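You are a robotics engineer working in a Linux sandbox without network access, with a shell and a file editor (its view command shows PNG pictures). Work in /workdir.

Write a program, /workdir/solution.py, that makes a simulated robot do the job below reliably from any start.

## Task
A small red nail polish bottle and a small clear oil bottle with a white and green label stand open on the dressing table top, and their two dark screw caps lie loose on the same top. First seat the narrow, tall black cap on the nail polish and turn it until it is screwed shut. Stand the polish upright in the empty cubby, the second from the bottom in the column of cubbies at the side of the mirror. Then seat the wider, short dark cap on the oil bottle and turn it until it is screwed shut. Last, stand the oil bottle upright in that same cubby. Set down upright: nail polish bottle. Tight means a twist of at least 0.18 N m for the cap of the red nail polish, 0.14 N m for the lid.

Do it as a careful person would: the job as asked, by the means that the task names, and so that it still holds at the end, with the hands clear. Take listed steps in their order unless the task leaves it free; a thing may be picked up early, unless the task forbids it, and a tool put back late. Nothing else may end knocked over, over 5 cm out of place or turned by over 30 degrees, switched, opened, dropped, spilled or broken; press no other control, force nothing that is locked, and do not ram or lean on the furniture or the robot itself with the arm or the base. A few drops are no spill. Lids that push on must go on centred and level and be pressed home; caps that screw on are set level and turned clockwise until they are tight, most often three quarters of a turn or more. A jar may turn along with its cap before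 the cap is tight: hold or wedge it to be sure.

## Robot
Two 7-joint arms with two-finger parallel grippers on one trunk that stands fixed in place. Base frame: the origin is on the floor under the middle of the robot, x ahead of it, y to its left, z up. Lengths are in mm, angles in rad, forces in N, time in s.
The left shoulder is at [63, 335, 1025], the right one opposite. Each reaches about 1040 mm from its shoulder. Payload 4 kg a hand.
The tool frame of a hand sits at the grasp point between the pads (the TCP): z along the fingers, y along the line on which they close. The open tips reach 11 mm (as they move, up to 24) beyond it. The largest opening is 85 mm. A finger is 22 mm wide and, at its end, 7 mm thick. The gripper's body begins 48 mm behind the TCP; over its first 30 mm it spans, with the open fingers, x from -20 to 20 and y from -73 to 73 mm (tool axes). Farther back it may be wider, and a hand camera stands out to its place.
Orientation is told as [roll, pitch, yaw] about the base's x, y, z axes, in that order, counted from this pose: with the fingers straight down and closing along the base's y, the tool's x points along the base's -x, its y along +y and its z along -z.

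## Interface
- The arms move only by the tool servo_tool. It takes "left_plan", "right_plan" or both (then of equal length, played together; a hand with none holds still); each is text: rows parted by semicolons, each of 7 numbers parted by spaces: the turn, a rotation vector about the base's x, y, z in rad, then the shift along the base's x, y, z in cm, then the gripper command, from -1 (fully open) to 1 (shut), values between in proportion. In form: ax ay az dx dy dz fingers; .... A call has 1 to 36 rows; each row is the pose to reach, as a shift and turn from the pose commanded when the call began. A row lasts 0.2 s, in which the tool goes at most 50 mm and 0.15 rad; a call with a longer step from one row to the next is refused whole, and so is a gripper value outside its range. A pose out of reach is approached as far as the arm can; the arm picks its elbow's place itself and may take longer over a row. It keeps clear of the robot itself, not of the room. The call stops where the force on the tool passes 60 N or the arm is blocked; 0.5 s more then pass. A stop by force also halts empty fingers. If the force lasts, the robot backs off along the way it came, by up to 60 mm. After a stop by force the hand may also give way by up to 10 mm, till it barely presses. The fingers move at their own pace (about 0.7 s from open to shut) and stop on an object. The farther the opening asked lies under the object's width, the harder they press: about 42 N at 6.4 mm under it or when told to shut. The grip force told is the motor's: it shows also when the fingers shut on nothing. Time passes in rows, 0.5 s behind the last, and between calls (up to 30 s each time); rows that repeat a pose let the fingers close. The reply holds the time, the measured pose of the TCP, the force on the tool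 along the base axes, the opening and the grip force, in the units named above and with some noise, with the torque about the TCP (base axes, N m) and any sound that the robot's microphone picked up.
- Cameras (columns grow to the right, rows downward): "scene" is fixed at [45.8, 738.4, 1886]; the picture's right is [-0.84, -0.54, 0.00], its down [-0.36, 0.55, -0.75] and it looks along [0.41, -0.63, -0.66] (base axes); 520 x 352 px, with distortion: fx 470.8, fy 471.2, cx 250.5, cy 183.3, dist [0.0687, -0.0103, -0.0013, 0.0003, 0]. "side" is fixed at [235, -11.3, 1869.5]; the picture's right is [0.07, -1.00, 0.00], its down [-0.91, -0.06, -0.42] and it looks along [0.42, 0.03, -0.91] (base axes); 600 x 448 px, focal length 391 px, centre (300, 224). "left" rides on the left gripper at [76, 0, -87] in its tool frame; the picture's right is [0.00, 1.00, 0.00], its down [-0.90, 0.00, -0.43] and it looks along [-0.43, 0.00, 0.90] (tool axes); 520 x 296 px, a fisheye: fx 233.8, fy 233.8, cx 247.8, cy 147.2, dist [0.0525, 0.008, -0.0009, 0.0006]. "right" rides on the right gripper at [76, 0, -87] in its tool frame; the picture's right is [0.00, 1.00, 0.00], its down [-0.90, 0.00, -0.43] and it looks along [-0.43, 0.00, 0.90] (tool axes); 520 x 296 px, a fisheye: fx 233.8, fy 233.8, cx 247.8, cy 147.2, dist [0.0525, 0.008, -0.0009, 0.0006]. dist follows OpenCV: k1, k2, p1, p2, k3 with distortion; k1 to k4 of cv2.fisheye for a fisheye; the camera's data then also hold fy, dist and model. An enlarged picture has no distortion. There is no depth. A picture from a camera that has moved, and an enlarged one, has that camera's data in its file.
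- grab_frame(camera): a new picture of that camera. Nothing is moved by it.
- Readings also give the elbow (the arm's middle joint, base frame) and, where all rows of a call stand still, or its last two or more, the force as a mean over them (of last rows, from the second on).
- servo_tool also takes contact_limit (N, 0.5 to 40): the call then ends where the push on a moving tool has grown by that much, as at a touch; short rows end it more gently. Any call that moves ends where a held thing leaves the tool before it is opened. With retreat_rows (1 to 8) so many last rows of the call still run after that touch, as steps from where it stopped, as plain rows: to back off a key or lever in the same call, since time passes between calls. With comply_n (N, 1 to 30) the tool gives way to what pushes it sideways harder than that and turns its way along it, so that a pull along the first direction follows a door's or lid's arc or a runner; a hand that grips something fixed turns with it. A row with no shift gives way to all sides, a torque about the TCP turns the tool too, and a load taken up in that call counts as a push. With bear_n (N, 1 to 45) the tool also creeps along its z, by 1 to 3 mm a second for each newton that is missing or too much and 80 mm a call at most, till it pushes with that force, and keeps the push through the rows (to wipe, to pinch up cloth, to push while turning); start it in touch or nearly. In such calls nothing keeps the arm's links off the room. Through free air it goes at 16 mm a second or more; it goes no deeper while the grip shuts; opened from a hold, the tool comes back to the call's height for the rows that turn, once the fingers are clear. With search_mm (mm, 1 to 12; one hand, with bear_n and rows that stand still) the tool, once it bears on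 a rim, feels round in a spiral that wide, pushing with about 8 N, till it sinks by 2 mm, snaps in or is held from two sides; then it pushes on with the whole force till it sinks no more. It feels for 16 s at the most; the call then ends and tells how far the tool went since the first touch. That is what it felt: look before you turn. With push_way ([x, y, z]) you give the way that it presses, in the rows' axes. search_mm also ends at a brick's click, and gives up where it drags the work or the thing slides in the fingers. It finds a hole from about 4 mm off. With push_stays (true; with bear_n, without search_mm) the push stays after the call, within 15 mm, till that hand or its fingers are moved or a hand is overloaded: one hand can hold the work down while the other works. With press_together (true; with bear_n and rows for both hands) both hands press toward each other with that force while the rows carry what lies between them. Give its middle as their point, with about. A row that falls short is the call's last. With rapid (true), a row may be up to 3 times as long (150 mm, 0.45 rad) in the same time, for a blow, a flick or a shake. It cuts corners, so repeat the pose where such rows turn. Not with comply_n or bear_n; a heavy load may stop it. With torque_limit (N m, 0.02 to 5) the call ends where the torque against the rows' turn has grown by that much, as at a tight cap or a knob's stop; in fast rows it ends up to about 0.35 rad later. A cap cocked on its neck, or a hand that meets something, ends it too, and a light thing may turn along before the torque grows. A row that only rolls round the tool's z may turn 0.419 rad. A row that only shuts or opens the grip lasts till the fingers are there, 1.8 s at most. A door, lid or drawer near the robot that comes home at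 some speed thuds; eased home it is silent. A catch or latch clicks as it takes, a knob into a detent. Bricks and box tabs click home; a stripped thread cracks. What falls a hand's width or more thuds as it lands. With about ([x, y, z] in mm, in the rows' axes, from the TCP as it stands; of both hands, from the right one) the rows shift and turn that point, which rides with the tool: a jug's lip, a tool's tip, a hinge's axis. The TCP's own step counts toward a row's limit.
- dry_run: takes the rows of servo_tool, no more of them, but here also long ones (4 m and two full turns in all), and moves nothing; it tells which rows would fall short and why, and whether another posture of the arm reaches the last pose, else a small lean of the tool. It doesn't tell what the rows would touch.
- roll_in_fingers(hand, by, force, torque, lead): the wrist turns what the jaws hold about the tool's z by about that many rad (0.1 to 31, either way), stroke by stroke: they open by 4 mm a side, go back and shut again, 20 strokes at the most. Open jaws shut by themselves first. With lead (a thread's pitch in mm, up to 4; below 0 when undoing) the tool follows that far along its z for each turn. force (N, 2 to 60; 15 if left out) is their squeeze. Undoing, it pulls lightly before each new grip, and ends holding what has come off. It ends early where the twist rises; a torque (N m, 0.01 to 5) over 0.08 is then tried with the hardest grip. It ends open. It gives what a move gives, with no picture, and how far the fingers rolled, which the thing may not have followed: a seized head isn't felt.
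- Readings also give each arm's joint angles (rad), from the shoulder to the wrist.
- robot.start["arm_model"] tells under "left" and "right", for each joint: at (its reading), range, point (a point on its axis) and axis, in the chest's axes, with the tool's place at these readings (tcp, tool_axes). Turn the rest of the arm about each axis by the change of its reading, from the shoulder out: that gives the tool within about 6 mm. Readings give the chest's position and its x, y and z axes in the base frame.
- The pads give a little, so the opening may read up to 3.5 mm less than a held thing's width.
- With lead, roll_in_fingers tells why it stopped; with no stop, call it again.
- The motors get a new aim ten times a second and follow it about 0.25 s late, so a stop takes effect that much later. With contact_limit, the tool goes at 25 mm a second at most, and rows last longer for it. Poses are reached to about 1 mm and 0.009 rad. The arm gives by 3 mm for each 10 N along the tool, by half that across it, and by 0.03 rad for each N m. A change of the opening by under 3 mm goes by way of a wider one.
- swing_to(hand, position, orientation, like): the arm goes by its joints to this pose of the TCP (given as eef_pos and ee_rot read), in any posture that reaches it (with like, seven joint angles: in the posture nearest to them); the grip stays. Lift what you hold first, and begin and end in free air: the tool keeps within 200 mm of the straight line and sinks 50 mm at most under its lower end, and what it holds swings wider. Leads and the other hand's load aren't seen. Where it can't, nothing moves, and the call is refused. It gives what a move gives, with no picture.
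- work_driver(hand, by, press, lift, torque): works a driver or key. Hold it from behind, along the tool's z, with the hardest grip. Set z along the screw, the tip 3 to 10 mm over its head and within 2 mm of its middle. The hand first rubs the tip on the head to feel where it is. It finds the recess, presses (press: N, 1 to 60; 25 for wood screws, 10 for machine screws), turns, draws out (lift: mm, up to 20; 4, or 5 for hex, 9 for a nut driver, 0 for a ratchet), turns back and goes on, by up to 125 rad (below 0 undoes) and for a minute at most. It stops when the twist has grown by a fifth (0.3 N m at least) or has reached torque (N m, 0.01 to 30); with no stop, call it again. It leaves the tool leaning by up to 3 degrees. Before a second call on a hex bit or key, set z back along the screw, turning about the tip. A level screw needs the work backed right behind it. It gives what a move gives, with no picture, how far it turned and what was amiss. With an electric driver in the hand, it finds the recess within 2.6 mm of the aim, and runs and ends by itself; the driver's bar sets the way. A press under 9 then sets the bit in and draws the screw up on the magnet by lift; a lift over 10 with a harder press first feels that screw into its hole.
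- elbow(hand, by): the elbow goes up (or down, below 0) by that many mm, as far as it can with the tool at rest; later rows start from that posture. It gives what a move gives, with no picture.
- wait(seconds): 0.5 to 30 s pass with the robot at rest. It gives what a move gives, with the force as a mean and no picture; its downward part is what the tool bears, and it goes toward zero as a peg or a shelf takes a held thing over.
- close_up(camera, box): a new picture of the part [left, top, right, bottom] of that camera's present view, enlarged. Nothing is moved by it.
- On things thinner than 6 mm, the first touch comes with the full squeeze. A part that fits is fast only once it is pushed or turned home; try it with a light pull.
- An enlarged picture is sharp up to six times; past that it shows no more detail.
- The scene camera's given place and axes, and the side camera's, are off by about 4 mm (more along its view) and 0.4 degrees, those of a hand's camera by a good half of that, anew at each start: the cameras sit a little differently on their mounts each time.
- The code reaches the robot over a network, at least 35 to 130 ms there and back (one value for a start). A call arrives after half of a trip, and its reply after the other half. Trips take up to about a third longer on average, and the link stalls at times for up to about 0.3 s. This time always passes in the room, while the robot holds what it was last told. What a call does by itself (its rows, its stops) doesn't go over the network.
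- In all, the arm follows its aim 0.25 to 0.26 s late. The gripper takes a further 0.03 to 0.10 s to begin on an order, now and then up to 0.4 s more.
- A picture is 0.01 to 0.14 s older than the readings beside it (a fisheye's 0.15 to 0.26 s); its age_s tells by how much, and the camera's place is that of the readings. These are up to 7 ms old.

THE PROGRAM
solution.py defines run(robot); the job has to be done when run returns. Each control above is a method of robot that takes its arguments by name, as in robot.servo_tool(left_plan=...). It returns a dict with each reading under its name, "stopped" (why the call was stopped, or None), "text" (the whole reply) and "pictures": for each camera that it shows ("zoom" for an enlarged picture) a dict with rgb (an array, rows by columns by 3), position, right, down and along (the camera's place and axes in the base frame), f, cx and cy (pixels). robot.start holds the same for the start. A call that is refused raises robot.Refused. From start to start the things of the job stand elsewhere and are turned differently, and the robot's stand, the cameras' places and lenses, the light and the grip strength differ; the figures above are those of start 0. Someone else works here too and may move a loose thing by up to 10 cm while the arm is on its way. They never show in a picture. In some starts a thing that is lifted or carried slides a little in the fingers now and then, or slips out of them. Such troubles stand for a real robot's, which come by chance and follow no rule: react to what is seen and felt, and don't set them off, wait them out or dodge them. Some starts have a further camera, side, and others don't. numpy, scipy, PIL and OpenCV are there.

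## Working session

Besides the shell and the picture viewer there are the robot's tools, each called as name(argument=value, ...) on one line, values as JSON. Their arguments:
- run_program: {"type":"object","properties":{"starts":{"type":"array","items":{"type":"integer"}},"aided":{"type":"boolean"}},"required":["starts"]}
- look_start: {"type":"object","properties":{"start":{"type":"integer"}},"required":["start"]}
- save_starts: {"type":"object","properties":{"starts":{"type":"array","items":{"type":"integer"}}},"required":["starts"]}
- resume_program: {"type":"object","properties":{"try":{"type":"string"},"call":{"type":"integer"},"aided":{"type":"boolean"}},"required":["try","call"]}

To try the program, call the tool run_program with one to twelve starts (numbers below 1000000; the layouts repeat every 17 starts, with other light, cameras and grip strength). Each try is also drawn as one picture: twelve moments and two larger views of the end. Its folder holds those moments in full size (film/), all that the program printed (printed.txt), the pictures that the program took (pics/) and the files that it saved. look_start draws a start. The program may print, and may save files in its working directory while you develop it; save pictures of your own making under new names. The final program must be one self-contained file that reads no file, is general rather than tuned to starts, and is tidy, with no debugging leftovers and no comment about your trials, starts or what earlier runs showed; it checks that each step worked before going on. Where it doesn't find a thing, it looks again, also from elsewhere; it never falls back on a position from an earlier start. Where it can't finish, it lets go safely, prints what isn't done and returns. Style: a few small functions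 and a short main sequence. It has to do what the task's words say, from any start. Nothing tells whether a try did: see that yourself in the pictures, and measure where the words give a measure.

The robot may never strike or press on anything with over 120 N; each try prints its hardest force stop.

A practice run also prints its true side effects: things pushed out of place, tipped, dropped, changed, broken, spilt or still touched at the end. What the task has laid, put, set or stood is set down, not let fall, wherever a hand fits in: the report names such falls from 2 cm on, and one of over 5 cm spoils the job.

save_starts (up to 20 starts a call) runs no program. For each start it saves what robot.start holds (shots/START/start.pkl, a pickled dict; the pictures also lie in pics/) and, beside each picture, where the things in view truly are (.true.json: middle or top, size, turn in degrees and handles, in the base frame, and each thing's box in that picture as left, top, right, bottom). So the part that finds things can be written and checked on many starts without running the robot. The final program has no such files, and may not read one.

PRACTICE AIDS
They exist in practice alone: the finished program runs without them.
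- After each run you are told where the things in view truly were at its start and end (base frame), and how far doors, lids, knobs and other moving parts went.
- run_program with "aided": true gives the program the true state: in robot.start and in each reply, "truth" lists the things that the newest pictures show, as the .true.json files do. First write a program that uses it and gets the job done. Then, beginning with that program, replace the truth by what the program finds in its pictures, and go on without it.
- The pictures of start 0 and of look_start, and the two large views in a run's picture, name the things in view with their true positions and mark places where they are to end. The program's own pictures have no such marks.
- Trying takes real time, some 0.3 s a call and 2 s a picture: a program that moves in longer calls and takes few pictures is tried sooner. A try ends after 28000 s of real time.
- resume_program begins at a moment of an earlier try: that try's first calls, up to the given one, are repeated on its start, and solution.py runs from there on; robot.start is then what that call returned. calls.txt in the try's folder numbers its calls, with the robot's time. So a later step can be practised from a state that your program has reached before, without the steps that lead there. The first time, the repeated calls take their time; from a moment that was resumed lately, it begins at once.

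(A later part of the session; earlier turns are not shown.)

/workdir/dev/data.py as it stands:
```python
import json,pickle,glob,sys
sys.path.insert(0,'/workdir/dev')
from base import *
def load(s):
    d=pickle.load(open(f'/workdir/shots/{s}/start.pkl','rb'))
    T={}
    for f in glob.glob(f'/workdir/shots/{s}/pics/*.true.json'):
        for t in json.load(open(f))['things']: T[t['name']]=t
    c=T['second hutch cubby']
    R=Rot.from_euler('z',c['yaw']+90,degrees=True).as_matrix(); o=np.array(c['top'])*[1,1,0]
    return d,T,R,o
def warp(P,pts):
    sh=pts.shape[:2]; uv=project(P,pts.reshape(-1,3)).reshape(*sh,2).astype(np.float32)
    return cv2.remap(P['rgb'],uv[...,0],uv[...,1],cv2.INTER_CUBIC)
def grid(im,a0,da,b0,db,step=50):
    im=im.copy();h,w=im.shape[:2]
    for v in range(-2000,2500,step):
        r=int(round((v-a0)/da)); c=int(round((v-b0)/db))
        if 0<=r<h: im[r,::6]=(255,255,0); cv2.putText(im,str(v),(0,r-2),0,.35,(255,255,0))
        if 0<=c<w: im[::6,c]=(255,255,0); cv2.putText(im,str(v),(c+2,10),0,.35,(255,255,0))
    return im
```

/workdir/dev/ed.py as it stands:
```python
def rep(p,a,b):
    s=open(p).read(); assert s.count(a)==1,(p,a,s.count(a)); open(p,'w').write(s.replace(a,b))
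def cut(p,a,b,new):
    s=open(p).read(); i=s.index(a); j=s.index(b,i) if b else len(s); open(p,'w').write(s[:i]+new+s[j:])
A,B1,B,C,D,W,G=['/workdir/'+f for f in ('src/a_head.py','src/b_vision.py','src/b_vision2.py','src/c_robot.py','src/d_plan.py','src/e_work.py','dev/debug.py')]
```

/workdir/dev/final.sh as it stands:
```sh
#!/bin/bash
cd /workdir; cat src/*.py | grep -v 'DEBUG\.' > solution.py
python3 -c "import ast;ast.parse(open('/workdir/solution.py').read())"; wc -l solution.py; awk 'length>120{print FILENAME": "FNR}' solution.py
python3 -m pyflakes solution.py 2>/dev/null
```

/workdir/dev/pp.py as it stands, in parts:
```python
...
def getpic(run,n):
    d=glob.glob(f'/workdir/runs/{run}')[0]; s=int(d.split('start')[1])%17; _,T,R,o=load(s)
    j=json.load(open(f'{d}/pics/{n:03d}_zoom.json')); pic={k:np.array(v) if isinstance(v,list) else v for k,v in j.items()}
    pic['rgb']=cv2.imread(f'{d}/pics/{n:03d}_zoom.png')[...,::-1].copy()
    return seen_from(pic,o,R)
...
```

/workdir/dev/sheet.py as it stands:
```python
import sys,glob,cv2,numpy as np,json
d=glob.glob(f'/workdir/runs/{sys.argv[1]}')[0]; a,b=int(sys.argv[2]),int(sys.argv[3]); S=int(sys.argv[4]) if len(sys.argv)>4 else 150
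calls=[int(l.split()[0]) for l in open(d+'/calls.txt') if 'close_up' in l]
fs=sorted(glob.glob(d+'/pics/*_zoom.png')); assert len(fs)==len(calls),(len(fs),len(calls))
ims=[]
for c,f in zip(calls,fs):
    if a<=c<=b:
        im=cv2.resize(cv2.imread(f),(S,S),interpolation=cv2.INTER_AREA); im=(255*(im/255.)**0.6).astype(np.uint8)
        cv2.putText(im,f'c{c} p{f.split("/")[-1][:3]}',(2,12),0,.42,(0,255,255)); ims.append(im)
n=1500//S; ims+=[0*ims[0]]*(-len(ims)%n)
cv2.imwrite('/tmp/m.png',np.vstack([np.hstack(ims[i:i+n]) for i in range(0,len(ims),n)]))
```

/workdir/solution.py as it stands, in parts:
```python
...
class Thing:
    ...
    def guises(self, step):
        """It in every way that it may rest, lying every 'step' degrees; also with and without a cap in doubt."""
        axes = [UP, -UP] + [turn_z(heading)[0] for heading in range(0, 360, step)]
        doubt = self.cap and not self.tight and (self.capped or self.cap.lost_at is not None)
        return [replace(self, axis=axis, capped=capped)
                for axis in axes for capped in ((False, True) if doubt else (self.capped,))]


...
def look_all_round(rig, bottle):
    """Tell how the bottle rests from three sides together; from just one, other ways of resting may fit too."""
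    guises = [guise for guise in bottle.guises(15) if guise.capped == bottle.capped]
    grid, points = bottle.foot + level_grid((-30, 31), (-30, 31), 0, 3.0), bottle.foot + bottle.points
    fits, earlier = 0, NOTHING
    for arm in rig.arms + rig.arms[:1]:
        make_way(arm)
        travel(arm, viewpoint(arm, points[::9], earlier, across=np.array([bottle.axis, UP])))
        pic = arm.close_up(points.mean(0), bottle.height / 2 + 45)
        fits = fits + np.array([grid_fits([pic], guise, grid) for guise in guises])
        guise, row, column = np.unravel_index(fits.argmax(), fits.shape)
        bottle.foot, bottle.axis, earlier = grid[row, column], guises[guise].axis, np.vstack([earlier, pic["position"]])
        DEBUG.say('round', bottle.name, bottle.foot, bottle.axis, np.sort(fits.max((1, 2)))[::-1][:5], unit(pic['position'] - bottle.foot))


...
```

resume_program(try="036_start1050", call=119)

```text
start 1050: the program ran to its end; ended at 1067 s after 372 calls; force stops 0; side effects: none; picture: runs/041_start1050/film.png
truly, at the start (base frame, mm): nail polish bottle middle [670.0, 25.0, 769.0], turned 114.0 degrees; second hutch cubby top [734.0, -212.0, 1078.0], turned -135.0 degrees; oil dropper bottle middle [471.0, -41.0, 790.0], turned 20.0 degrees; hair spray can middle [707.0, -269.0, 1377.0], turned -135.0 degrees; lid middle [707.0, -269.0, 1444.0], turned -135.0 degrees
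truly, at the end (base frame, mm): nail polish bottle middle [750.0, -170.0, 1097.0], turned 165.0 degrees; second hutch cubby top [734.0, -212.0, 1078.0], turned -135.0 degrees; oil dropper bottle middle [704.0, -204.0, 1118.0], turned 34.0 degrees; cap of the red nail polish middle [750.0, -170.0, 1123.0], turned -26.0 degrees; lid middle [704.0, -204.0, 1153.0], turned 100.0 degrees; lotion cap middle [754.0, -134.0, 1024.0], turned -95.0 degrees; shampoo cap middle [824.0, -94.0, 1048.0], turned -75.0 degrees; body lotion bottle middle [754.0, -134.0, 965.0], turned -95.0 degrees; hand cream tube middle [709.0, -214.0, 977.0], turned -115.0 degrees; conditioner cap middle [861.0, -130.0, 1048.0], turned -75.0 degrees; shampoo bottle middle [824.0, -94.0, 975.0], turned -75.0 degrees; water spray pump middle [880.0, -43.0, 1045.0], slid to -0.0 (shut 0.0, open 5.0); perfume cap middle [817.0, -47.0, 928.0], turned -135.0 degrees; miniature perfume bottle middle [817.0, -47.0, 916.0], turned -135.0 degrees; tube cap middle [709.0, -214.0, 913.0], turned -115.0 degrees; conditioner bottle middle [861.0, -130.0, 975.0], turned -75.0 degrees
truly, parts that move: upper dressing table drawer slides from 0 (shut) to 265 (open) mm: 0 at the start, 0 to 0 on the way, 0 at the end; lower dressing table drawer slides from 0 (shut) to 265 (open) mm: 0 at the start, 0 to 0 on the way, 0 at the end; white roller drum turns from 0 (shut) to 360 (open) degrees: -1.6 at the start, -1.6 to -1.6 on the way, -1.6 at the end; hair pin case lid turns from 0 (shut) to 115 (open) degrees: -0 at the start, -0 to -0 on the way, -0 at the end; water spray pump slides from 0 (shut) to 5 (open) mm: -0 at the start, -0 to -0 on the way, -0 at the end; wide dressing table drawer slides from 0 (shut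) to 265 (open) mm: 0 at the start, 0 to 0 on the way, 0 at the end
The tall cap is tight at 0.26 N m.
The short cap is tight at 0.20 N m.
```

```bash
cd /workdir && grep -v 'touch\|twist\|likely\| off ' runs/041_start1050/log.txt | cut -c1-170 | head -36
```

```text
#6 323s r13    refused: swing_to was refused: it found no way there; nothing moved right [0.37, 0.76, -0.0, 1.07, 0.0, 1.31, -0.89] [0.26, -0.59, 0.04, 2.38, -0.39, 1.12,
#19 381s r82 look0 right nail polish 0.727 [-325.5, 142.5, 750.0] moved [-3.5, 9.5] axis [0.5, -0.87, 0.0]  REC
#21 386s r90 look1 right oil bottle 0.643 [-305.3, -66.0, 750.0] moved [1.7, -1.0]  REC
#23 392s r98 look2 right tall cap 0.822 [-297.8, 236.7, 750.0] moved [3.2, -4.3]  REC
#25 398s r106 look3 right short cap 0.713 [-286.9, -1.5, 750.0] moved [2.1, -2.5]  REC
#30 413s r119 round nail polish [-328.5, 133.5, 750.0] [-0.0, -0.0, -1.0] [0.78, 0.73, 0.72, 0.7, 0.67] [-0.67, -0.39, 0.63]
#37 433s r135 round nail polish [-325.5, 130.5, 750.0] [-0.0, -0.0, -1.0] [1.56, 0.83, 0.83, 0.83, 0.79] [0.16, -0.79, 0.59]
#44 448s r147 round nail polish [-325.5, 133.5, 750.0] [-0.0, -0.0, -1.0] [1.88, 0.91, 0.9, 0.87, 0.86] [-0.29, 0.76, 0.58]
#44 448s r148 carry nail polish <left [-326.  134.] h0 d40 b-1> <left [-319.  142.] h-180 d130 b-1>
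#50 460s r157 look4 left nail polish 0.865 [-324.7, 135.1, 750.0] moved [0.8, 1.6] axis [0.0, 0.0, -1.0]  
#53 463s r160 look5 left nail polish 0.838 [-325.1, 135.1, 750.0] moved [-0.4, 0.0] axis [0.0, 0.0, -1.0]  
#65 491s r193 look6 left nail polish 0.624 [-321.5, 143.8, 750.0] moved [-2.5, 1.8] axis [1.0, -0.05, 0.0]  REC
#68 503s r204 round nail polish [-321.5, 140.8, 750.0] [0.97, -0.26, 0.0] [0.85, 0.66, 0.61, 0.55, 0.53] [-0.06, -0.78, 0.63]
#73 517s r217 round nail polish [-321.5, 140.8, 750.0] [0.97, -0.26, 0.0] [1.68, 1.29, 1.18, 1.15, 1.11] [-0.17, -0.75, 0.64]
#78 532s r229 round nail polish [-321.5, 140.8, 750.0] [0.97, -0.26, 0.0] [2.06, 2.0, 1.54, 1.46, 1.41] [0.07, 0.56, 0.83]
#78 532s r231 carry nail polish <left [-322.  141.] h75 d80 b1 ends> <left [-319.  142.] h60 d100 b1 ends>
#82 540s r238 look7 left nail polish 0.890 [-321.5, 145.6, 750.0] moved [0.0, 4.8] axis [1.0, -0.05, 0.0]  
#86 544s r242 look8 left nail polish 0.893 [-321.5, 146.0, 750.0] moved [0.0, 0.4] axis [1.0, 0.0, 0.0]  
#99 568s r267 look9 left nail polish 0.793 [-318.4, 142.9, 750.0] moved [0.6, 0.9] axis [0.87, -0.5, 0.0]  REC
#102 576s r273 round nail polish [-318.4, 139.9, 750.0] [0.71, -0.71, 0.0] [0.87, 0.62, 0.61, 0.58, 0.54] [-0.41, -0.65, 0.64]
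#107 590s r283 round nail polish [-321.4, 139.9, 750.0] [0.71, -0.71, 0.0] [1.53, 1.24, 1.11, 1.1, 1.01] [-0.62, -0.5, 0.61]
#112 603s r292 round nail polish [-321.4, 142.9, 750.0] [0.71, -0.71, 0.0] [2.09, 1.77, 1.5, 1.49, 1.37] [0.27, 0.22, 0.94]
#112 603s r292 carry nail polish <left [-321.  143.] h-45 d115 b1> <left [-319.  142.] h-30 d25 b1>
#116 611s r298 look10 left nail polish 0.840 [-317.4, 141.7, 750.0] moved [4.0, -1.2] axis [0.81, -0.59, 0.0]  
#120 615s r301 look11 left nail polish 0.813 [-317.0, 141.7, 750.0] moved [0.4, 0.0] axis [0.81, -0.59, 0.0]  
#131 640s r329 look12 left nail polish 0.761 [-309.5, 136.9, 750.0] moved [9.5, -5.1]  REC
#137 654s r339 round nail polish [-312.5, 136.9, 750.0] [0.0, 0.0, 1.0] [0.87, 0.67, 0.67, 0.52, 0.52] [-0.41, -0.7, 0.59]
#142 665s r348 round nail polish [-312.5, 136.9, 750.0] [0.0, 0.0, 1.0] [1.72, 1.08, 0.95, 0.93, 0.92] [0.3, -0.75, 0.59]
#146 675s r354 round nail polish [-312.5, 136.9, 750.0] [0.0, 0.0, 1.0] [2.57, 1.33, 1.3, 1.29, 1.27] [-0.72, 0.4, 0.57]
#146 675s r354 plan <right [-312.  137.] h30 d10 b-1> <left [-312.  137.] h30 d90 b1> <left [-298.  237.] h30 d90 b1>
#156 696s r369 look13 right nail polish 0.842 [-308.9, 138.1, 750.0] moved [3.6, 1.2]  
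#159 698s r372 look14 right nail polish 0.879 [-309.3, 137.7, 750.0] moved [-0.4, -0.4]  
#166 709s r384 look15 left nail polish 0.668 [-311.97, 137.77, 750.0] moved [-2.4, -0.4]  
#169 714s r390 look16 left nail polish 0.659 [-311.17, 138.97, 750.0] moved [0.8, 1.2]  
#169 714s r390 offset [-0.45, -0.91]
#169 714s r390 in holder [-16.64, -0.52, 12.44]
```

```bash
cd /workdir && python3 - <<'EOF'
import sys; sys.path.insert(0,'dev')
from ed import *
rep(W,'''        bottle.foot, bottle.axis, earlier = grid[row, column], guises[guise].axis, np.vstack([earlier, pic["position"]])
''','''        bottle.foot, bottle.axis = grid[row, column], guises[guise].axis
        earlier = np.vstack([earlier, pic["position"]])
''')
EOF
cp -r src dev/keep/v9; dev/final.sh; cp solution.py dev/keep/final_042.py; diff dev/keep/final_036.py solution.py | grep -c '^[<>]'; grep -n -i 'debug\|truth\|open(\|trial' solution.py
```

```text
1330 solution.py
solution.py: 689
66
```

run_program(starts=[1060,1062,1063,1064,1065,1066,1067,1068,1069,1070,1071,1073])

```text
start 1060: the program ran to its end; ended at 662 s after 331 calls; force stops 0; side effects: none; picture: runs/042_start1060/film.png
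truly, at the start (base frame, mm): nail polish bottle middle [595.0, 102.0, 769.0], turned -144.0 degrees; second hutch cubby top [734.0, -141.0, 1078.0], turned -135.0 degrees; oil dropper bottle middle [537.0, 141.0, 790.0], turned -72.0 degrees; hair spray can middle [707.0, -198.0, 1377.0], turned -135.0 degrees; lid middle [707.0, -198.0, 1444.0], turned -135.0 degrees; lotion cap middle [754.0, -64.0, 1024.0], turned -95.0 degrees; hand cream tube middle [709.0, -143.0, 977.0], turned -115.0 degrees
truly, at the end (base frame, mm): nail polish bottle middle [756.0, -97.0, 1097.0], turned 135.0 degrees; second hutch cubby top [734.0, -141.0, 1078.0], turned -135.0 degrees; oil dropper bottle middle [692.0, -134.0, 1118.0], turned -45.0 degrees
truly, parts that move: water spray pump slides from 0 (shut) to 5 (open) mm: -0 at the start, -0 to -0 on the way, -0 at the end; upper dressing table drawer slides from 0 (shut) to 265 (open) mm: 0 at the start, 0 to 0 on the way, 0 at the end; lower dressing table drawer slides from 0 (shut) to 265 (open) mm: 0 at the start, 0 to 0 on the way, 0 at the end; white roller drum turns from 0 (shut) to 360 (open) degrees: -1.6 at the start, -1.6 to -1.6 on the way, -1.6 at the end; wide dressing table drawer slides from 0 (shut) to 265 (open) mm: 0 at the start, 0 to 0 on the way, 0 at the end; hair pin case lid turns from 0 (shut) to 115 (open) degrees: -0 at the start, -0 to -0 on the way, -0 at the end; bare refill drum turns from 0 (shut) to 360 (open) degrees: 0 at the start, 0 to 0 on the way, 0 at the end; scent pump slides from 0 (shut) to 2 (open) mm: -0 at the start, -0 to -0 on the way, -0 at the end
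The tall cap is tight at 0.26 N m.
The short cap is tight at 0.23 N m.

start 1062: the program ran to its end; ended at 925 s after 448 calls; force stops 0; side effects: none; picture: runs/042_start1062/film.png
truly, at the start (base frame, mm): nail polish bottle middle [447.0, -366.0, 769.0], turned -50.0 degrees; second hutch cubby top [522.0, -636.0, 1078.0], turned -135.0 degrees; oil dropper bottle middle [517.0, -281.0, 790.0], turned 177.0 degrees; lotion cap middle [542.0, -559.0, 1024.0], turned -95.0 degrees; hair spray can middle [495.0, -693.0, 1377.0], turned -135.0 degrees; shampoo cap middle [612.0, -518.0, 1048.0], turned -75.0 degrees; body lotion bottle middle [542.0, -559.0, 965.0], turned -95.0 degrees; lid middle [495.0, -693.0, 1444.0], turned -135.0 degrees; hand cream tube middle [497.0, -638.0, 977.0], turned -115.0 degrees
truly, at the end (base frame, mm): nail polish bottle middle [479.0, -658.0, 1097.0], turned -9.0 degrees; second hutch cubby top [522.0, -636.0, 1078.0], turned -135.0 degrees; oil dropper bottle middle [514.0, -609.0, 1118.0], turned -169.0 degrees; lotion cap middle [542.0, -559.0, 1024.0], turned -95.0 degrees; lid middle [514.0, -609.0, 1153.0], turned 5.0 degrees; cap of the red nail polish middle [479.0, -658.0, 1123.0], turned -24.0 degrees; body lotion bottle middle [542.0, -559.0, 965.0], turned -95.0 degrees; hand cream tube middle [497.0, -638.0, 977.0], turned -115.0 degrees; shampoo cap middle [612.0, -518.0, 1048.0], turned -75.0 degrees; perfume cap middle [605.0, -472.0, 928.0], turned -135.0 degrees; tube cap middle [497.0, -638.0, 913.0], turned -115.0 degrees; shampoo bottle middle [612.0, -518.0, 975.0], turned -75.0 degrees; miniature perfume bottle middle [605.0, -472.0, 916.0], turned -135.0 degrees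; blue lid middle [630.0, -470.0, 925.0], turned -135.0 degrees; water spray pump middle [668.0, -467.0, 1045.0], slid to -0.0 (shut 0.0, open 5.0); eye gel pot middle [630.0, -470.0, 916.0], turned -135.0 degrees
truly, parts that move: water spray pump slides from 0 (shut) to 5 (open) mm: -0 at the start, -0 to -0 on the way, -0 at the end; white roller drum turns from 0 (shut) to 360 (open) degrees: -1.6 at the start, -1.6 to -1.6 on the way, -1.6 at the end; wide dressing table drawer slides from 0 (shut) to 265 (open) mm: 0 at the start, 0 to 0 on the way, 0 at the end; bare refill drum turns from 0 (shut) to 360 (open) degrees: 0 at the start, 0 to 0 on the way, 0 at the end; upper dressing table drawer slides from 0 (shut) to 265 (open) mm: 0 at the start, 0 to 0 on the way, 0 at the end; hair pin case lid turns from 0 (shut) to 115 (open) degrees: -0 at the start, -0 to -0 on the way, -0 at the end; lower dressing table drawer slides from 0 (shut) to 265 (open) mm: 0 at the start, 0 to 0 on the way, 0 at the end; scent pump slides from 0 (shut) to 2 (open) mm: -0 at the start, -0 to -0 on the way, -0 at the end
Trying again: the nail polish is not where it was expected.
Trying again: the nail polish and its cap could not be brought within reach.
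The tall cap is tight at 0.27 N m.
The short cap is tight at 0.24 N m.

start 1063: the program ran to its end; ended at 1617 s after 510 calls; force stops 0; side effects: nail polish tipped; picture: runs/042_start1063/film.png
truly, at the start (base frame, mm): nail polish bottle middle [487.0, 15.0, 769.0], turned -125.0 degrees; second hutch cubby top [769.0, -131.0, 1078.0], turned -90.0 degrees; oil dropper bottle middle [555.0, -5.0, 790.0], turned -108.0 degrees; lotion cap middle [728.0, -62.0, 1024.0], turned -50.0 degrees; water spray pump middle [753.0, 92.0, 1045.0], slid to -0.0 (shut 0.0, open 5.0)
truly, at the end (base frame, mm): nail polish bottle middle [464.0, -209.0, 779.0], turned 154.0 degrees; second hutch cubby top [769.0, -131.0, 1078.0], turned -90.0 degrees; oil dropper bottle middle [555.0, -5.0, 790.0], turned -108.0 degrees; lid middle [469.0, -209.0, 759.0], turned -111.0 degrees; white lint roller middle [540.0, 285.0, 764.0], turned -92.0 degrees
truly, parts that move: water spray pump slides from 0 (shut) to 5 (open) mm: -0 at the start, -0 to -0 on the way, -0 at the end; white roller drum turns from 0 (shut) to 360 (open) degrees: -1.6 at the start, -1.6 to -1.6 on the way, -1.6 at the end; scent pump slides from 0 (shut) to 2 (open) mm: -0 at the start, -0 to -0 on the way, -0 at the end; upper dressing table drawer slides from 0 (shut) to 265 (open) mm: 0 at the start, 0 to 0 on the way, 0 at the end; hair pin case lid turns from 0 (shut) to 115 (open) degrees: -0 at the start, -0 to -0 on the way, -0 at the end; lower dressing table drawer slides from 0 (shut) to 265 (open) mm: 0 at the start, 0 to 0 on the way, 0 at the end; wide dressing table drawer slides from 0 (shut) to 265 (open) mm: 0 at the start, 0 to 0 on the way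, 0 at the end; bare refill drum turns from 0 (shut) to 360 (open) degrees: 0 at the start, 0 to 0 on the way, 0 at the end
Trying again: the nail polish is not where it was expected.
Trying again: the nail polish is not where it was expected.
Trying again: the left hand does not hold the nail polish.
Trying again: the nail polish is not where it was expected.
Trying again: the short cap was not found.
Trying again: the nail polish is not where it was expected.
Trying again: the nail polish is not where it was expected.
Trying again: the nail polish is not where it was expected.
Not done: screw the nail polish shut; stand the nail polish in the cubby; screw the oil bottle shut; stand the oil bottle in the cubby; check that the nail polish still stands there (it failed again and again).

start 1064: the program ran to its end; ended at 559 s after 285 calls; force stops 0; side effects: none; picture: runs/042_start1064/film.png
truly, at the start (base frame, mm): nail polish bottle middle [902.0, 204.0, 769.0], turned 34.0 degrees; second hutch cubby top [805.0, -141.0, 1078.0], turned -135.0 degrees; oil dropper bottle middle [521.0, 62.0, 790.0], turned -179.0 degrees; hair spray can middle [778.0, -198.0, 1377.0], turned -135.0 degrees
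truly, at the end (base frame, mm): nail polish bottle middle [824.0, -96.0, 1097.0], turned 6.0 degrees; second hutch cubby top [805.0, -141.0, 1078.0], turned -135.0 degrees; oil dropper bottle middle [758.0, -139.0, 1118.0], turned -135.0 degrees
truly, parts that move: upper dressing table drawer slides from 0 (shut) to 265 (open) mm: 0 at the start, 0 to 0 on the way, 0 at the end; water spray pump slides from 0 (shut) to 5 (open) mm: -0 at the start, -0 to -0 on the way, -0 at the end; white roller drum turns from 0 (shut) to 360 (open) degrees: -1.6 at the start, -1.6 to -1.6 on the way, -1.6 at the end; hair pin case lid turns from 0 (shut) to 115 (open) degrees: -0 at the start, -0 to -0 on the way, -0 at the end; wide dressing table drawer slides from 0 (shut) to 265 (open) mm: 0 at the start, 0 to 0 on the way, 0 at the end; lower dressing table drawer slides from 0 (shut) to 265 (open) mm: 0 at the start, 0 to 0 on the way, 0 at the end
The tall cap is tight at 0.28 N m.
The short cap is tight at 0.20 N m.

start 1065: the program ran to its end; ended at 526 s after 271 calls; force stops 0; side effects: none; picture: runs/042_start1065/film.png
truly, at the start (base frame, mm): nail polish bottle middle [549.0, 163.0, 769.0], turned 152.0 degrees; second hutch cubby top [869.0, -131.0, 1078.0], turned -90.0 degrees; oil dropper bottle middle [551.0, -45.0, 790.0], turned 122.0 degrees
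truly, at the end (base frame, mm): nail polish bottle middle [848.0, -93.0, 1097.0], turned 137.0 degrees; second hutch cubby top [869.0, -131.0, 1078.0], turned -90.0 degrees; oil dropper bottle middle [832.0, -152.0, 1118.0], turned 135.0 degrees
truly, parts that move: water spray pump slides from 0 (shut) to 5 (open) mm: -0 at the start, -0 to -0 on the way, -0 at the end; white roller drum turns from 0 (shut) to 360 (open) degrees: -1.6 at the start, -1.6 to -1.6 on the way, -1.6 at the end; scent pump slides from 0 (shut) to 2 (open) mm: -0 at the start, -0 to -0 on the way, -0 at the end; bare refill drum turns from 0 (shut) to 360 (open) degrees: 0 at the start, 0 to 0 on the way, 0 at the end; hair pin case lid turns from 0 (shut) to 115 (open) degrees: -0 at the start, -0 to -0 on the way, -0 at the end; upper dressing table drawer slides from 0 (shut) to 265 (open) mm: 0 at the start, 0 to 0 on the way, 0 at the end; wide dressing table drawer slides from 0 (shut) to 265 (open) mm: 0 at the start, 0 to 0 on the way, 0 at the end; lower dressing table drawer slides from 0 (shut) to 265 (open) mm: 0 at the start, 0 to 0 on the way, 0 at the end
Trying again: the nail polish is not where it was expected.
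The tall cap is tight at 0.26 N m.
The short cap is tight at 0.22 N m.

start 1066: the program ran to its end; ended at 562 s after 307 calls; force stops 0; side effects: none; picture: runs/042_start1066/film.png
truly, at the start (base frame, mm): nail polish bottle middle [473.0, -1.0, 769.0], turned -89.0 degrees; second hutch cubby top [663.0, -141.0, 1078.0], turned -135.0 degrees; oil dropper bottle middle [740.0, 134.0, 790.0], turned -71.0 degrees; hair spray can middle [636.0, -198.0, 1377.0], turned -135.0 degrees; lid middle [636.0, -198.0, 1444.0], turned -135.0 degrees; lotion cap middle [683.0, -64.0, 1024.0], turned -95.0 degrees; hand cream tube middle [638.0, -143.0, 977.0], turned -115.0 degrees; body lotion bottle middle [683.0, -64.0, 965.0], turned -95.0 degrees; tube cap middle [638.0, -143.0, 913.0], turned -115.0 degrees; shampoo cap middle [753.0, -23.0, 1048.0], turned -75.0 degrees
truly, at the end (base frame, mm): nail polish bottle middle [683.0, -94.0, 1097.0], turned -158.0 degrees; second hutch cubby top [663.0, -141.0, 1078.0], turned -135.0 degrees; oil dropper bottle middle [643.0, -141.0, 1118.0], turned -100.0 degrees
truly, parts that move: upper dressing table drawer slides from 0 (shut) to 265 (open) mm: 0 at the start, 0 to 0 on the way, 0 at the end; white roller drum turns from 0 (shut) to 360 (open) degrees: -1.6 at the start, -1.6 to -1.6 on the way, -1.6 at the end; hair pin case lid turns from 0 (shut) to 115 (open) degrees: -0 at the start, -0 to -0 on the way, -0 at the end; wide dressing table drawer slides from 0 (shut) to 265 (open) mm: 0 at the start, 0 to 0 on the way, 0 at the end; lower dressing table drawer slides from 0 (shut) to 265 (open) mm: 0 at the start, 0 to 0 on the way, 0 at the end; water spray pump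 slides from 0 (shut) to 5 (open) mm: -0 at the start, -0 to -0 on the way, -0 at the end
The tall cap is tight at 0.29 N m.
The short cap is tight at 0.21 N m.

start 1067: the program ran to its end; ended at 809 s after 391 calls; force stops 0; side effects: none; picture: runs/042_start1067/film.png
truly, at the start (base frame, mm): nail polish bottle middle [670.0, 25.0, 769.0], turned 114.0 degrees; second hutch cubby top [734.0, -212.0, 1078.0], turned -135.0 degrees; oil dropper bottle middle [471.0, -41.0, 790.0], turned 20.0 degrees; hair spray can middle [707.0, -269.0, 1377.0], turned -135.0 degrees; lid middle [707.0, -269.0, 1444.0], turned -135.0 degrees
truly, at the end (base frame, mm): nail polish bottle middle [749.0, -172.0, 1097.0], turned -19.0 degrees; second hutch cubby top [734.0, -212.0, 1078.0], turned -135.0 degrees; oil dropper bottle middle [695.0, -199.0, 1118.0], turned -120.0 degrees
truly, parts that move: upper dressing table drawer slides from 0 (shut) to 265 (open) mm: 0 at the start, 0 to 0 on the way, 0 at the end; hair pin case lid turns from 0 (shut) to 115 (open) degrees: -0 at the start, -0 to -0 on the way, -0 at the end; lower dressing table drawer slides from 0 (shut) to 265 (open) mm: 0 at the start, 0 to 0 on the way, 0 at the end; water spray pump slides from 0 (shut) to 5 (open) mm: -0 at the start, -0 to -0 on the way, -0 at the end; white roller drum turns from 0 (shut) to 360 (open) degrees: -1.6 at the start, -1.6 to -1.6 on the way, -1.6 at the end; wide dressing table drawer slides from 0 (shut) to 265 (open) mm: 0 at the start, 0 to 0 on the way, 0 at the end
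Trying again: the right hand was stopped: stopped in row 1 (right hand): the held thing left the tool; the commanded pose is now the measured one.
The tall cap is tight at 0.26 N m.
The short cap is tight at 0.20 N m.

start 1068: the program ran to its end; ended at 406 s after 225 calls; force stops 0; side effects: none; picture: runs/042_start1068/film.png
truly, at the start (base frame, mm): nail polish bottle middle [725.0, 248.0, 769.0], turned 151.0 degrees; second hutch cubby top [734.0, -212.0, 1078.0], turned -135.0 degrees; oil dropper bottle middle [608.0, 103.0, 790.0], turned 37.0 degrees; hair spray can middle [707.0, -269.0, 1377.0], turned -135.0 degrees; lid middle [707.0, -269.0, 1444.0], turned -135.0 degrees
truly, at the end (base frame, mm): nail polish bottle middle [753.0, -169.0, 1097.0], turned 114.0 degrees; second hutch cubby top [734.0, -212.0, 1078.0], turned -135.0 degrees; oil dropper bottle middle [709.0, -216.0, 1118.0], turned -9.0 degrees
truly, parts that move: water spray pump slides from 0 (shut) to 5 (open) mm: -0 at the start, -0 to -0 on the way, -0 at the end; white roller drum turns from 0 (shut) to 360 (open) degrees: -1.6 at the start, -1.6 to -1.6 on the way, -1.6 at the end; wide dressing table drawer slides from 0 (shut) to 265 (open) mm: 0 at the start, 0 to 0 on the way, 0 at the end; upper dressing table drawer slides from 0 (shut) to 265 (open) mm: 0 at the start, 0 to 0 on the way, 0 at the end; hair pin case lid turns from 0 (shut) to 115 (open) degrees: -0 at the start, -0 to -0 on the way, -0 at the end; bare refill drum turns from 0 (shut) to 360 (open) degrees: 0 at the start, 0 to 0 on the way, 0 at the end; lower dressing table drawer slides from 0 (shut) to 265 (open) mm: 0 at the start, 0 to 0 on the way,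 0 at the end
The tall cap is tight at 0.26 N m.
The short cap is tight at 0.20 N m.

start 1069: the program ran to its end; ended at 580 s after 313 calls; force stops 0; side effects: none; picture: runs/042_start1069/film.png
truly, at the start (base frame, mm): nail polish bottle middle [704.0, 96.0, 769.0], turned 92.0 degrees; second hutch cubby top [805.0, -212.0, 1078.0], turned -135.0 degrees; oil dropper bottle middle [825.0, 134.0, 790.0], turned -20.0 degrees
truly, at the end (base frame, mm): nail polish bottle middle [829.0, -169.0, 1097.0], turned 47.0 degrees; second hutch cubby top [805.0, -212.0, 1078.0], turned -135.0 degrees; oil dropper bottle middle [774.0, -215.0, 1118.0], turned 10.0 degrees
truly, parts that move: white roller drum turns from 0 (shut) to 360 (open) degrees: -1.6 at the start, -1.6 to -1.6 on the way, -1.6 at the end; wide dressing table drawer slides from 0 (shut) to 265 (open) mm: 0 at the start, 0 to 0 on the way, 0 at the end; upper dressing table drawer slides from 0 (shut) to 265 (open) mm: 0 at the start, 0 to 0 on the way, 0 at the end; hair pin case lid turns from 0 (shut) to 115 (open) degrees: -0 at the start, -0 to -0 on the way, -0 at the end; lower dressing table drawer slides from 0 (shut) to 265 (open) mm: 0 at the start, 0 to 0 on the way, 0 at the end; water spray pump slides from 0 (shut) to 5 (open) mm: -0 at the start, -0 to -0 on the way, -0 at the end
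The tall cap is tight at 0.25 N m.
The short cap is tight at 0.20 N m.

start 1070: the program ran to its end; ended at 467 s after 258 calls; force stops 0; side effects: none; picture: runs/042_start1070/film.png
truly, at the start (base frame, mm): nail polish bottle middle [491.0, 18.0, 769.0], turned -48.0 degrees; second hutch cubby top [734.0, -212.0, 1078.0], turned -135.0 degrees; oil dropper bottle middle [559.0, 32.0, 790.0], turned -154.0 degrees; hair spray can middle [707.0, -269.0, 1377.0], turned -135.0 degrees; lid middle [707.0, -269.0, 1444.0], turned -135.0 degrees
truly, at the end (base frame, mm): nail polish bottle middle [750.0, -168.0, 1097.0], turned -33.0 degrees; second hutch cubby top [734.0, -212.0, 1078.0], turned -135.0 degrees; oil dropper bottle middle [710.0, -210.0, 1118.0], turned 160.0 degrees
truly, parts that move: water spray pump slides from 0 (shut) to 5 (open) mm: -0 at the start, -0 to -0 on the way, -0 at the end; upper dressing table drawer slides from 0 (shut) to 265 (open) mm: 0 at the start, 0 to 0 on the way, 0 at the end; lower dressing table drawer slides from 0 (shut) to 265 (open) mm: 0 at the start, 0 to 0 on the way, 0 at the end; white roller drum turns from 0 (shut) to 360 (open) degrees: -1.6 at the start, -1.6 to -1.6 on the way, -1.6 at the end; hair pin case lid turns from 0 (shut) to 115 (open) degrees: -0 at the start, -0 to -0 on the way, -0 at the end; wide dressing table drawer slides from 0 (shut) to 265 (open) mm: 0 at the start, 0 to 0 on the way, 0 at the end; bare refill drum turns from 0 (shut) to 360 (open) degrees: 0 at the start, 0 to 0 on the way, 0 at the end
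The tall cap is tight at 0.27 N m.
The short cap is tight at 0.21 N m.

start 1071: the program ran to its end; ended at 455 s after 244 calls; force stops 0; side effects: none; picture: runs/042_start1071/film.png
truly, at the start (base frame, mm): nail polish bottle middle [531.0, 66.0, 769.0], turned -34.0 degrees; second hutch cubby top [819.0, -81.0, 1078.0], turned -90.0 degrees; oil dropper bottle middle [475.0, 166.0, 790.0], turned -129.0 degrees
truly, at the end (base frame, mm): nail polish bottle middle [795.0, -125.0, 1097.0], turned -70.0 degrees; second hutch cubby top [819.0, -81.0, 1078.0], turned -90.0 degrees; oil dropper bottle middle [795.0, -65.0, 1118.0], turned -162.0 degrees
truly, parts that move: water spray pump slides from 0 (shut) to 5 (open) mm: -0 at the start, -0 to -0 on the way, -0 at the end; upper dressing table drawer slides from 0 (shut) to 265 (open) mm: 0 at the start, 0 to 0 on the way, 0 at the end; white roller drum turns from 0 (shut) to 360 (open) degrees: -1.6 at the start, -1.6 to -1.6 on the way, -1.6 at the end; lower dressing table drawer slides from 0 (shut) to 265 (open) mm: 0 at the start, 0 to 0 on the way, 0 at the end; wide dressing table drawer slides from 0 (shut) to 265 (open) mm: 0 at the start, 0 to 0 on the way, 0 at the end; hair pin case lid turns from 0 (shut) to 115 (open) degrees: -0 at the start, -0 to -0 on the way, -0 at the end
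The tall cap is tight at 0.27 N m.
The short cap is tight at 0.20 N m.

start 1073: the program ran to its end; ended at 616 s after 319 calls; force stops 0; side effects: none; picture: runs/042_start1073/film.png
truly, at the start (base frame, mm): nail polish bottle middle [641.0, -122.0, 769.0], turned 147.0 degrees; second hutch cubby top [734.0, -212.0, 1078.0], turned -135.0 degrees; oil dropper bottle middle [745.0, 6.0, 790.0], turned 164.0 degrees; hair spray can middle [707.0, -269.0, 1377.0], turned -135.0 degrees; lid middle [707.0, -269.0, 1444.0], turned -135.0 degrees
truly, at the end (base frame, mm): nail polish bottle middle [753.0, -167.0, 1097.0], turned 174.0 degrees; second hutch cubby top [734.0, -212.0, 1078.0], turned -135.0 degrees; oil dropper bottle middle [712.0, -210.0, 1118.0], turned 133.0 degrees
truly, parts that move: upper dressing table drawer slides from 0 (shut) to 265 (open) mm: 0 at the start, 0 to 0 on the way, 0 at the end; lower dressing table drawer slides from 0 (shut) to 265 (open) mm: 0 at the start, 0 to 0 on the way, 0 at the end; white roller drum turns from 0 (shut) to 360 (open) degrees: -1.6 at the start, -1.6 to -1.6 on the way, -1.6 at the end; hair pin case lid turns from 0 (shut) to 115 (open) degrees: -0 at the start, -0 to -0 on the way, -0 at the end; wide dressing table drawer slides from 0 (shut) to 265 (open) mm: 0 at the start, 0 to 0 on the way, 0 at the end; water spray pump slides from 0 (shut) to 5 (open) mm: -0 at the start, -0 to -0 on the way, -0 at the end
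The tall cap is tight at 0.24 N m.
The short cap is tight at 0.23 N m.
```

```bash
cd /workdir; python3 dev/sheet.py 042_start1063 0 235 150; awk '{printf "%s%s ", ($1%10==0?$1":":""), substr($4,1,2)}' runs/042_start1063/calls.txt | cut -c1-900; sed -n 689p solution.py; python3 - <<'EOF'
import sys; sys.path.insert(0,'/workdir/dev')
from data import load
import numpy as np
d,T,R,o=load(9)
for p in ([487,15,769],[464,-209,779],[469,-209,759],[555,-5,790]): print(((np.array(p)-o)@R).round())
EOF
```

```text
sw sw cl cl cl sw sw sw cl 10:cl cl wa cl wa cl wa cl wa cl 20:sw sw se sw sw wa cl se wa cl 30:se se se se se se se se wa cl 40:sw sw se sw sw sw sw sw sw wa 50:cl sw sw sw sw sw sw sw sw cl 60:cl cl sw sw sw cl cl cl wa cl 70:wa cl wa cl wa cl wa cl wa cl 80:wa cl wa cl wa cl wa cl wa cl 90:sw sw cl cl cl wa cl se sw sw 100:sw wa cl sw sw cl cl cl sw sw 110:sw cl cl cl wa cl wa cl wa cl 120:wa cl wa cl wa cl wa cl wa cl 130:wa cl sw sw sw sw cl cl cl wa 140:cl sw sw cl sw sw sw sw cl sw 150:sw sw sw cl se sw sw wa cl se 160:wa cl se se se se se se se se 170:se wa cl sw sw sw cl sw sw cl 180:sw sw sw cl se sw sw wa cl se 190:wa cl se se se se se se sw sw 200:cl cl cl sw sw sw cl cl cl wa 210:cl wa cl wa cl wa cl wa cl wa 220:cl sw sw sw sw cl sw sw sw sw 230:cl sw sw sw sw cl sw sw se sw 240:sw sw wa cl sw sw sw sw cl cl 250:cl sw sw cl cl cl wa cl wa cl 260:wa cl wa cl wa cl wa cl wa c
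    cost = (np.linalg.norm(rays, axis=2).mean(1) / 200 - 8 * seen.mean(1) + 6 * abs(unit(rays) @ across.T).mean(1).sum(1)
[-282.  146.  769.]
[-305.  -78.  779.]
[-300.  -78.  759.]
[-214.  126.  790.]
```

View /tmp/m.png

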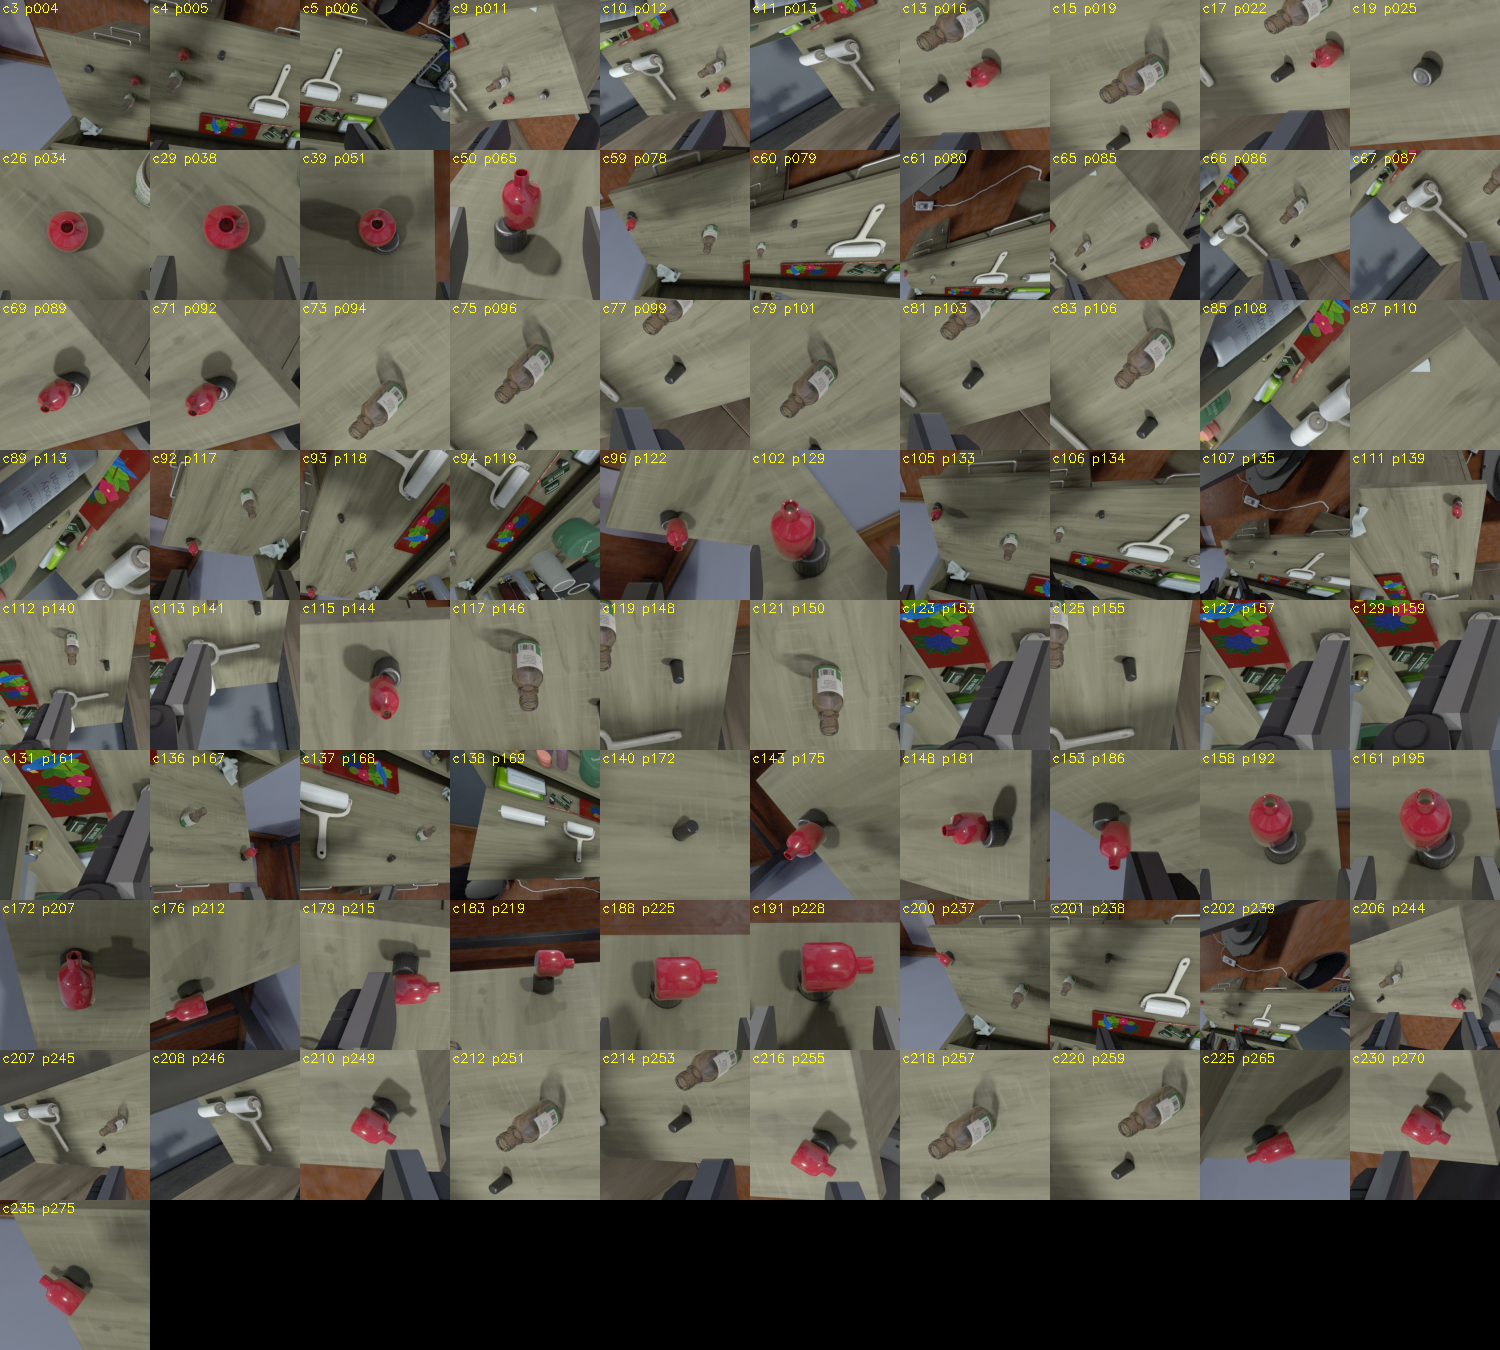

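```bash
cd /workdir && sed -n 28,39p runs/042_start1063/calls.txt | tr '\n' ';'; echo; cat > /tmp/t.py <<'EOF'
import sys; sys.path.insert(0,'/workdir/dev')
from pp import *
for n in (34,38,51):
    pic=getpic('042_start1063',n); print(n,pic['position'].round(1),pic['along'].round(2))
EOF
python3 /tmp/t.py; grep -h ' touch True' runs/0{1,2,3,4}*/log.txt | awk '{h=$6; b=(h<2?"<2":h<5?"<5":h<8?"<8":h<12?"<12":h<16?"<16":">=16"); c[b]++} END{for(k in c)print k,c[k]}'; grep -A1 ' touch True' runs/0{1,2,3,4}*/log.txt | awk '$5=="True" && $6>5{print $1,$6,$7; getline; print "    ",$4,$5,$6}' | paste - - | cut -c6-110 | head -30
```

```text
28 92.4 s wait;29 92.6 s close_up;30 95.5 s servo_tool;31 96.9 s servo_tool;32 98.0 s servo_tool;33 100.4 s servo_tool;34 101.8 s servo_tool;35 103.2 s servo_tool;36 104.8 s servo_tool;37 106.4 s servo_tool;38 107.6 s wait;39 107.7 s close_up;
34 [-301.9  119.6 1011.3] [ 0.06  0.06 -1.  ]
38 [-291.1  138.   941. ] [ 0.06  0.05 -1.  ]
51 [-323.2  -69.2 1040.8] [ 0.08 -0.01 -1.  ]
<16 1
>=16 9
<2 635
<12 6
<5 109
<8 22
019_start106/log.txt:#174 6.468 	     touch True 6.468
019_start108/log.txt:#34 15.500 	     look6 left nail
021_start11/log.txt:#106 6.548 17.2	     look15 right tall
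021_start11/log.txt:#267 6.548 11.8	     look39 right tall
022_start102/log.txt:#301 8.999 23.2	     seat 2.500 [0.79,
022_start13/log.txt:#33 31.300 10.1	     likely nail polish
022_start15/log.txt:#203 6.447 30.9	     look25 right oil
024_start1006/log.txt:#208 57.800 0.0	     likely nail polish
025_start136/log.txt:#211 5.868 24.8	     touch True 5.768
025_start137/log.txt:#213 5.368 25.5	     touch True 5.368
025_start139/log.txt:#35 30.600 9.8	     likely nail polish
025_start146/log.txt:#109 29.400 0.1	     likely nail polish
025_start147/log.txt:#171 38.968 26.9	     look18 left nail
025_start147/log.txt:#265 8.168 23.9	     look32 right nail
026_start151/log.txt:#74 29.900 0.0	     likely nail polish
026_start152/log.txt:#76 5.768 23.7	     touch True 5.768
026_start152/log.txt:#298 5.771 23.0	     touch True 5.771
026_start155/log.txt:#230 5.904 12.1	     look36 left tall
026_start156/log.txt:#86 6.078 22.9	     touch True 6.078
027_start1019/log.txt:#106 30.200 17.4	     likely nail polish
027_start1023/log.txt:#58 11.418 13.1	     touch True 11.418
029_start139/log.txt:#35 31.700 9.9	     likely nail polish
029_start165/log.txt:#238 32.100 17.3	     likely nail polish
029_start165/log.txt:#283 6.868 24.3	     touch True 6.868
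029_start168/log.txt:#401 7.211 31.4	     touch True 7.211
030_start1032/log.txt:#154 8.568 23.6	     touch True 8.568
038_start1050/log.txt:#75 5.778 24.3	     touch True 5.778
```

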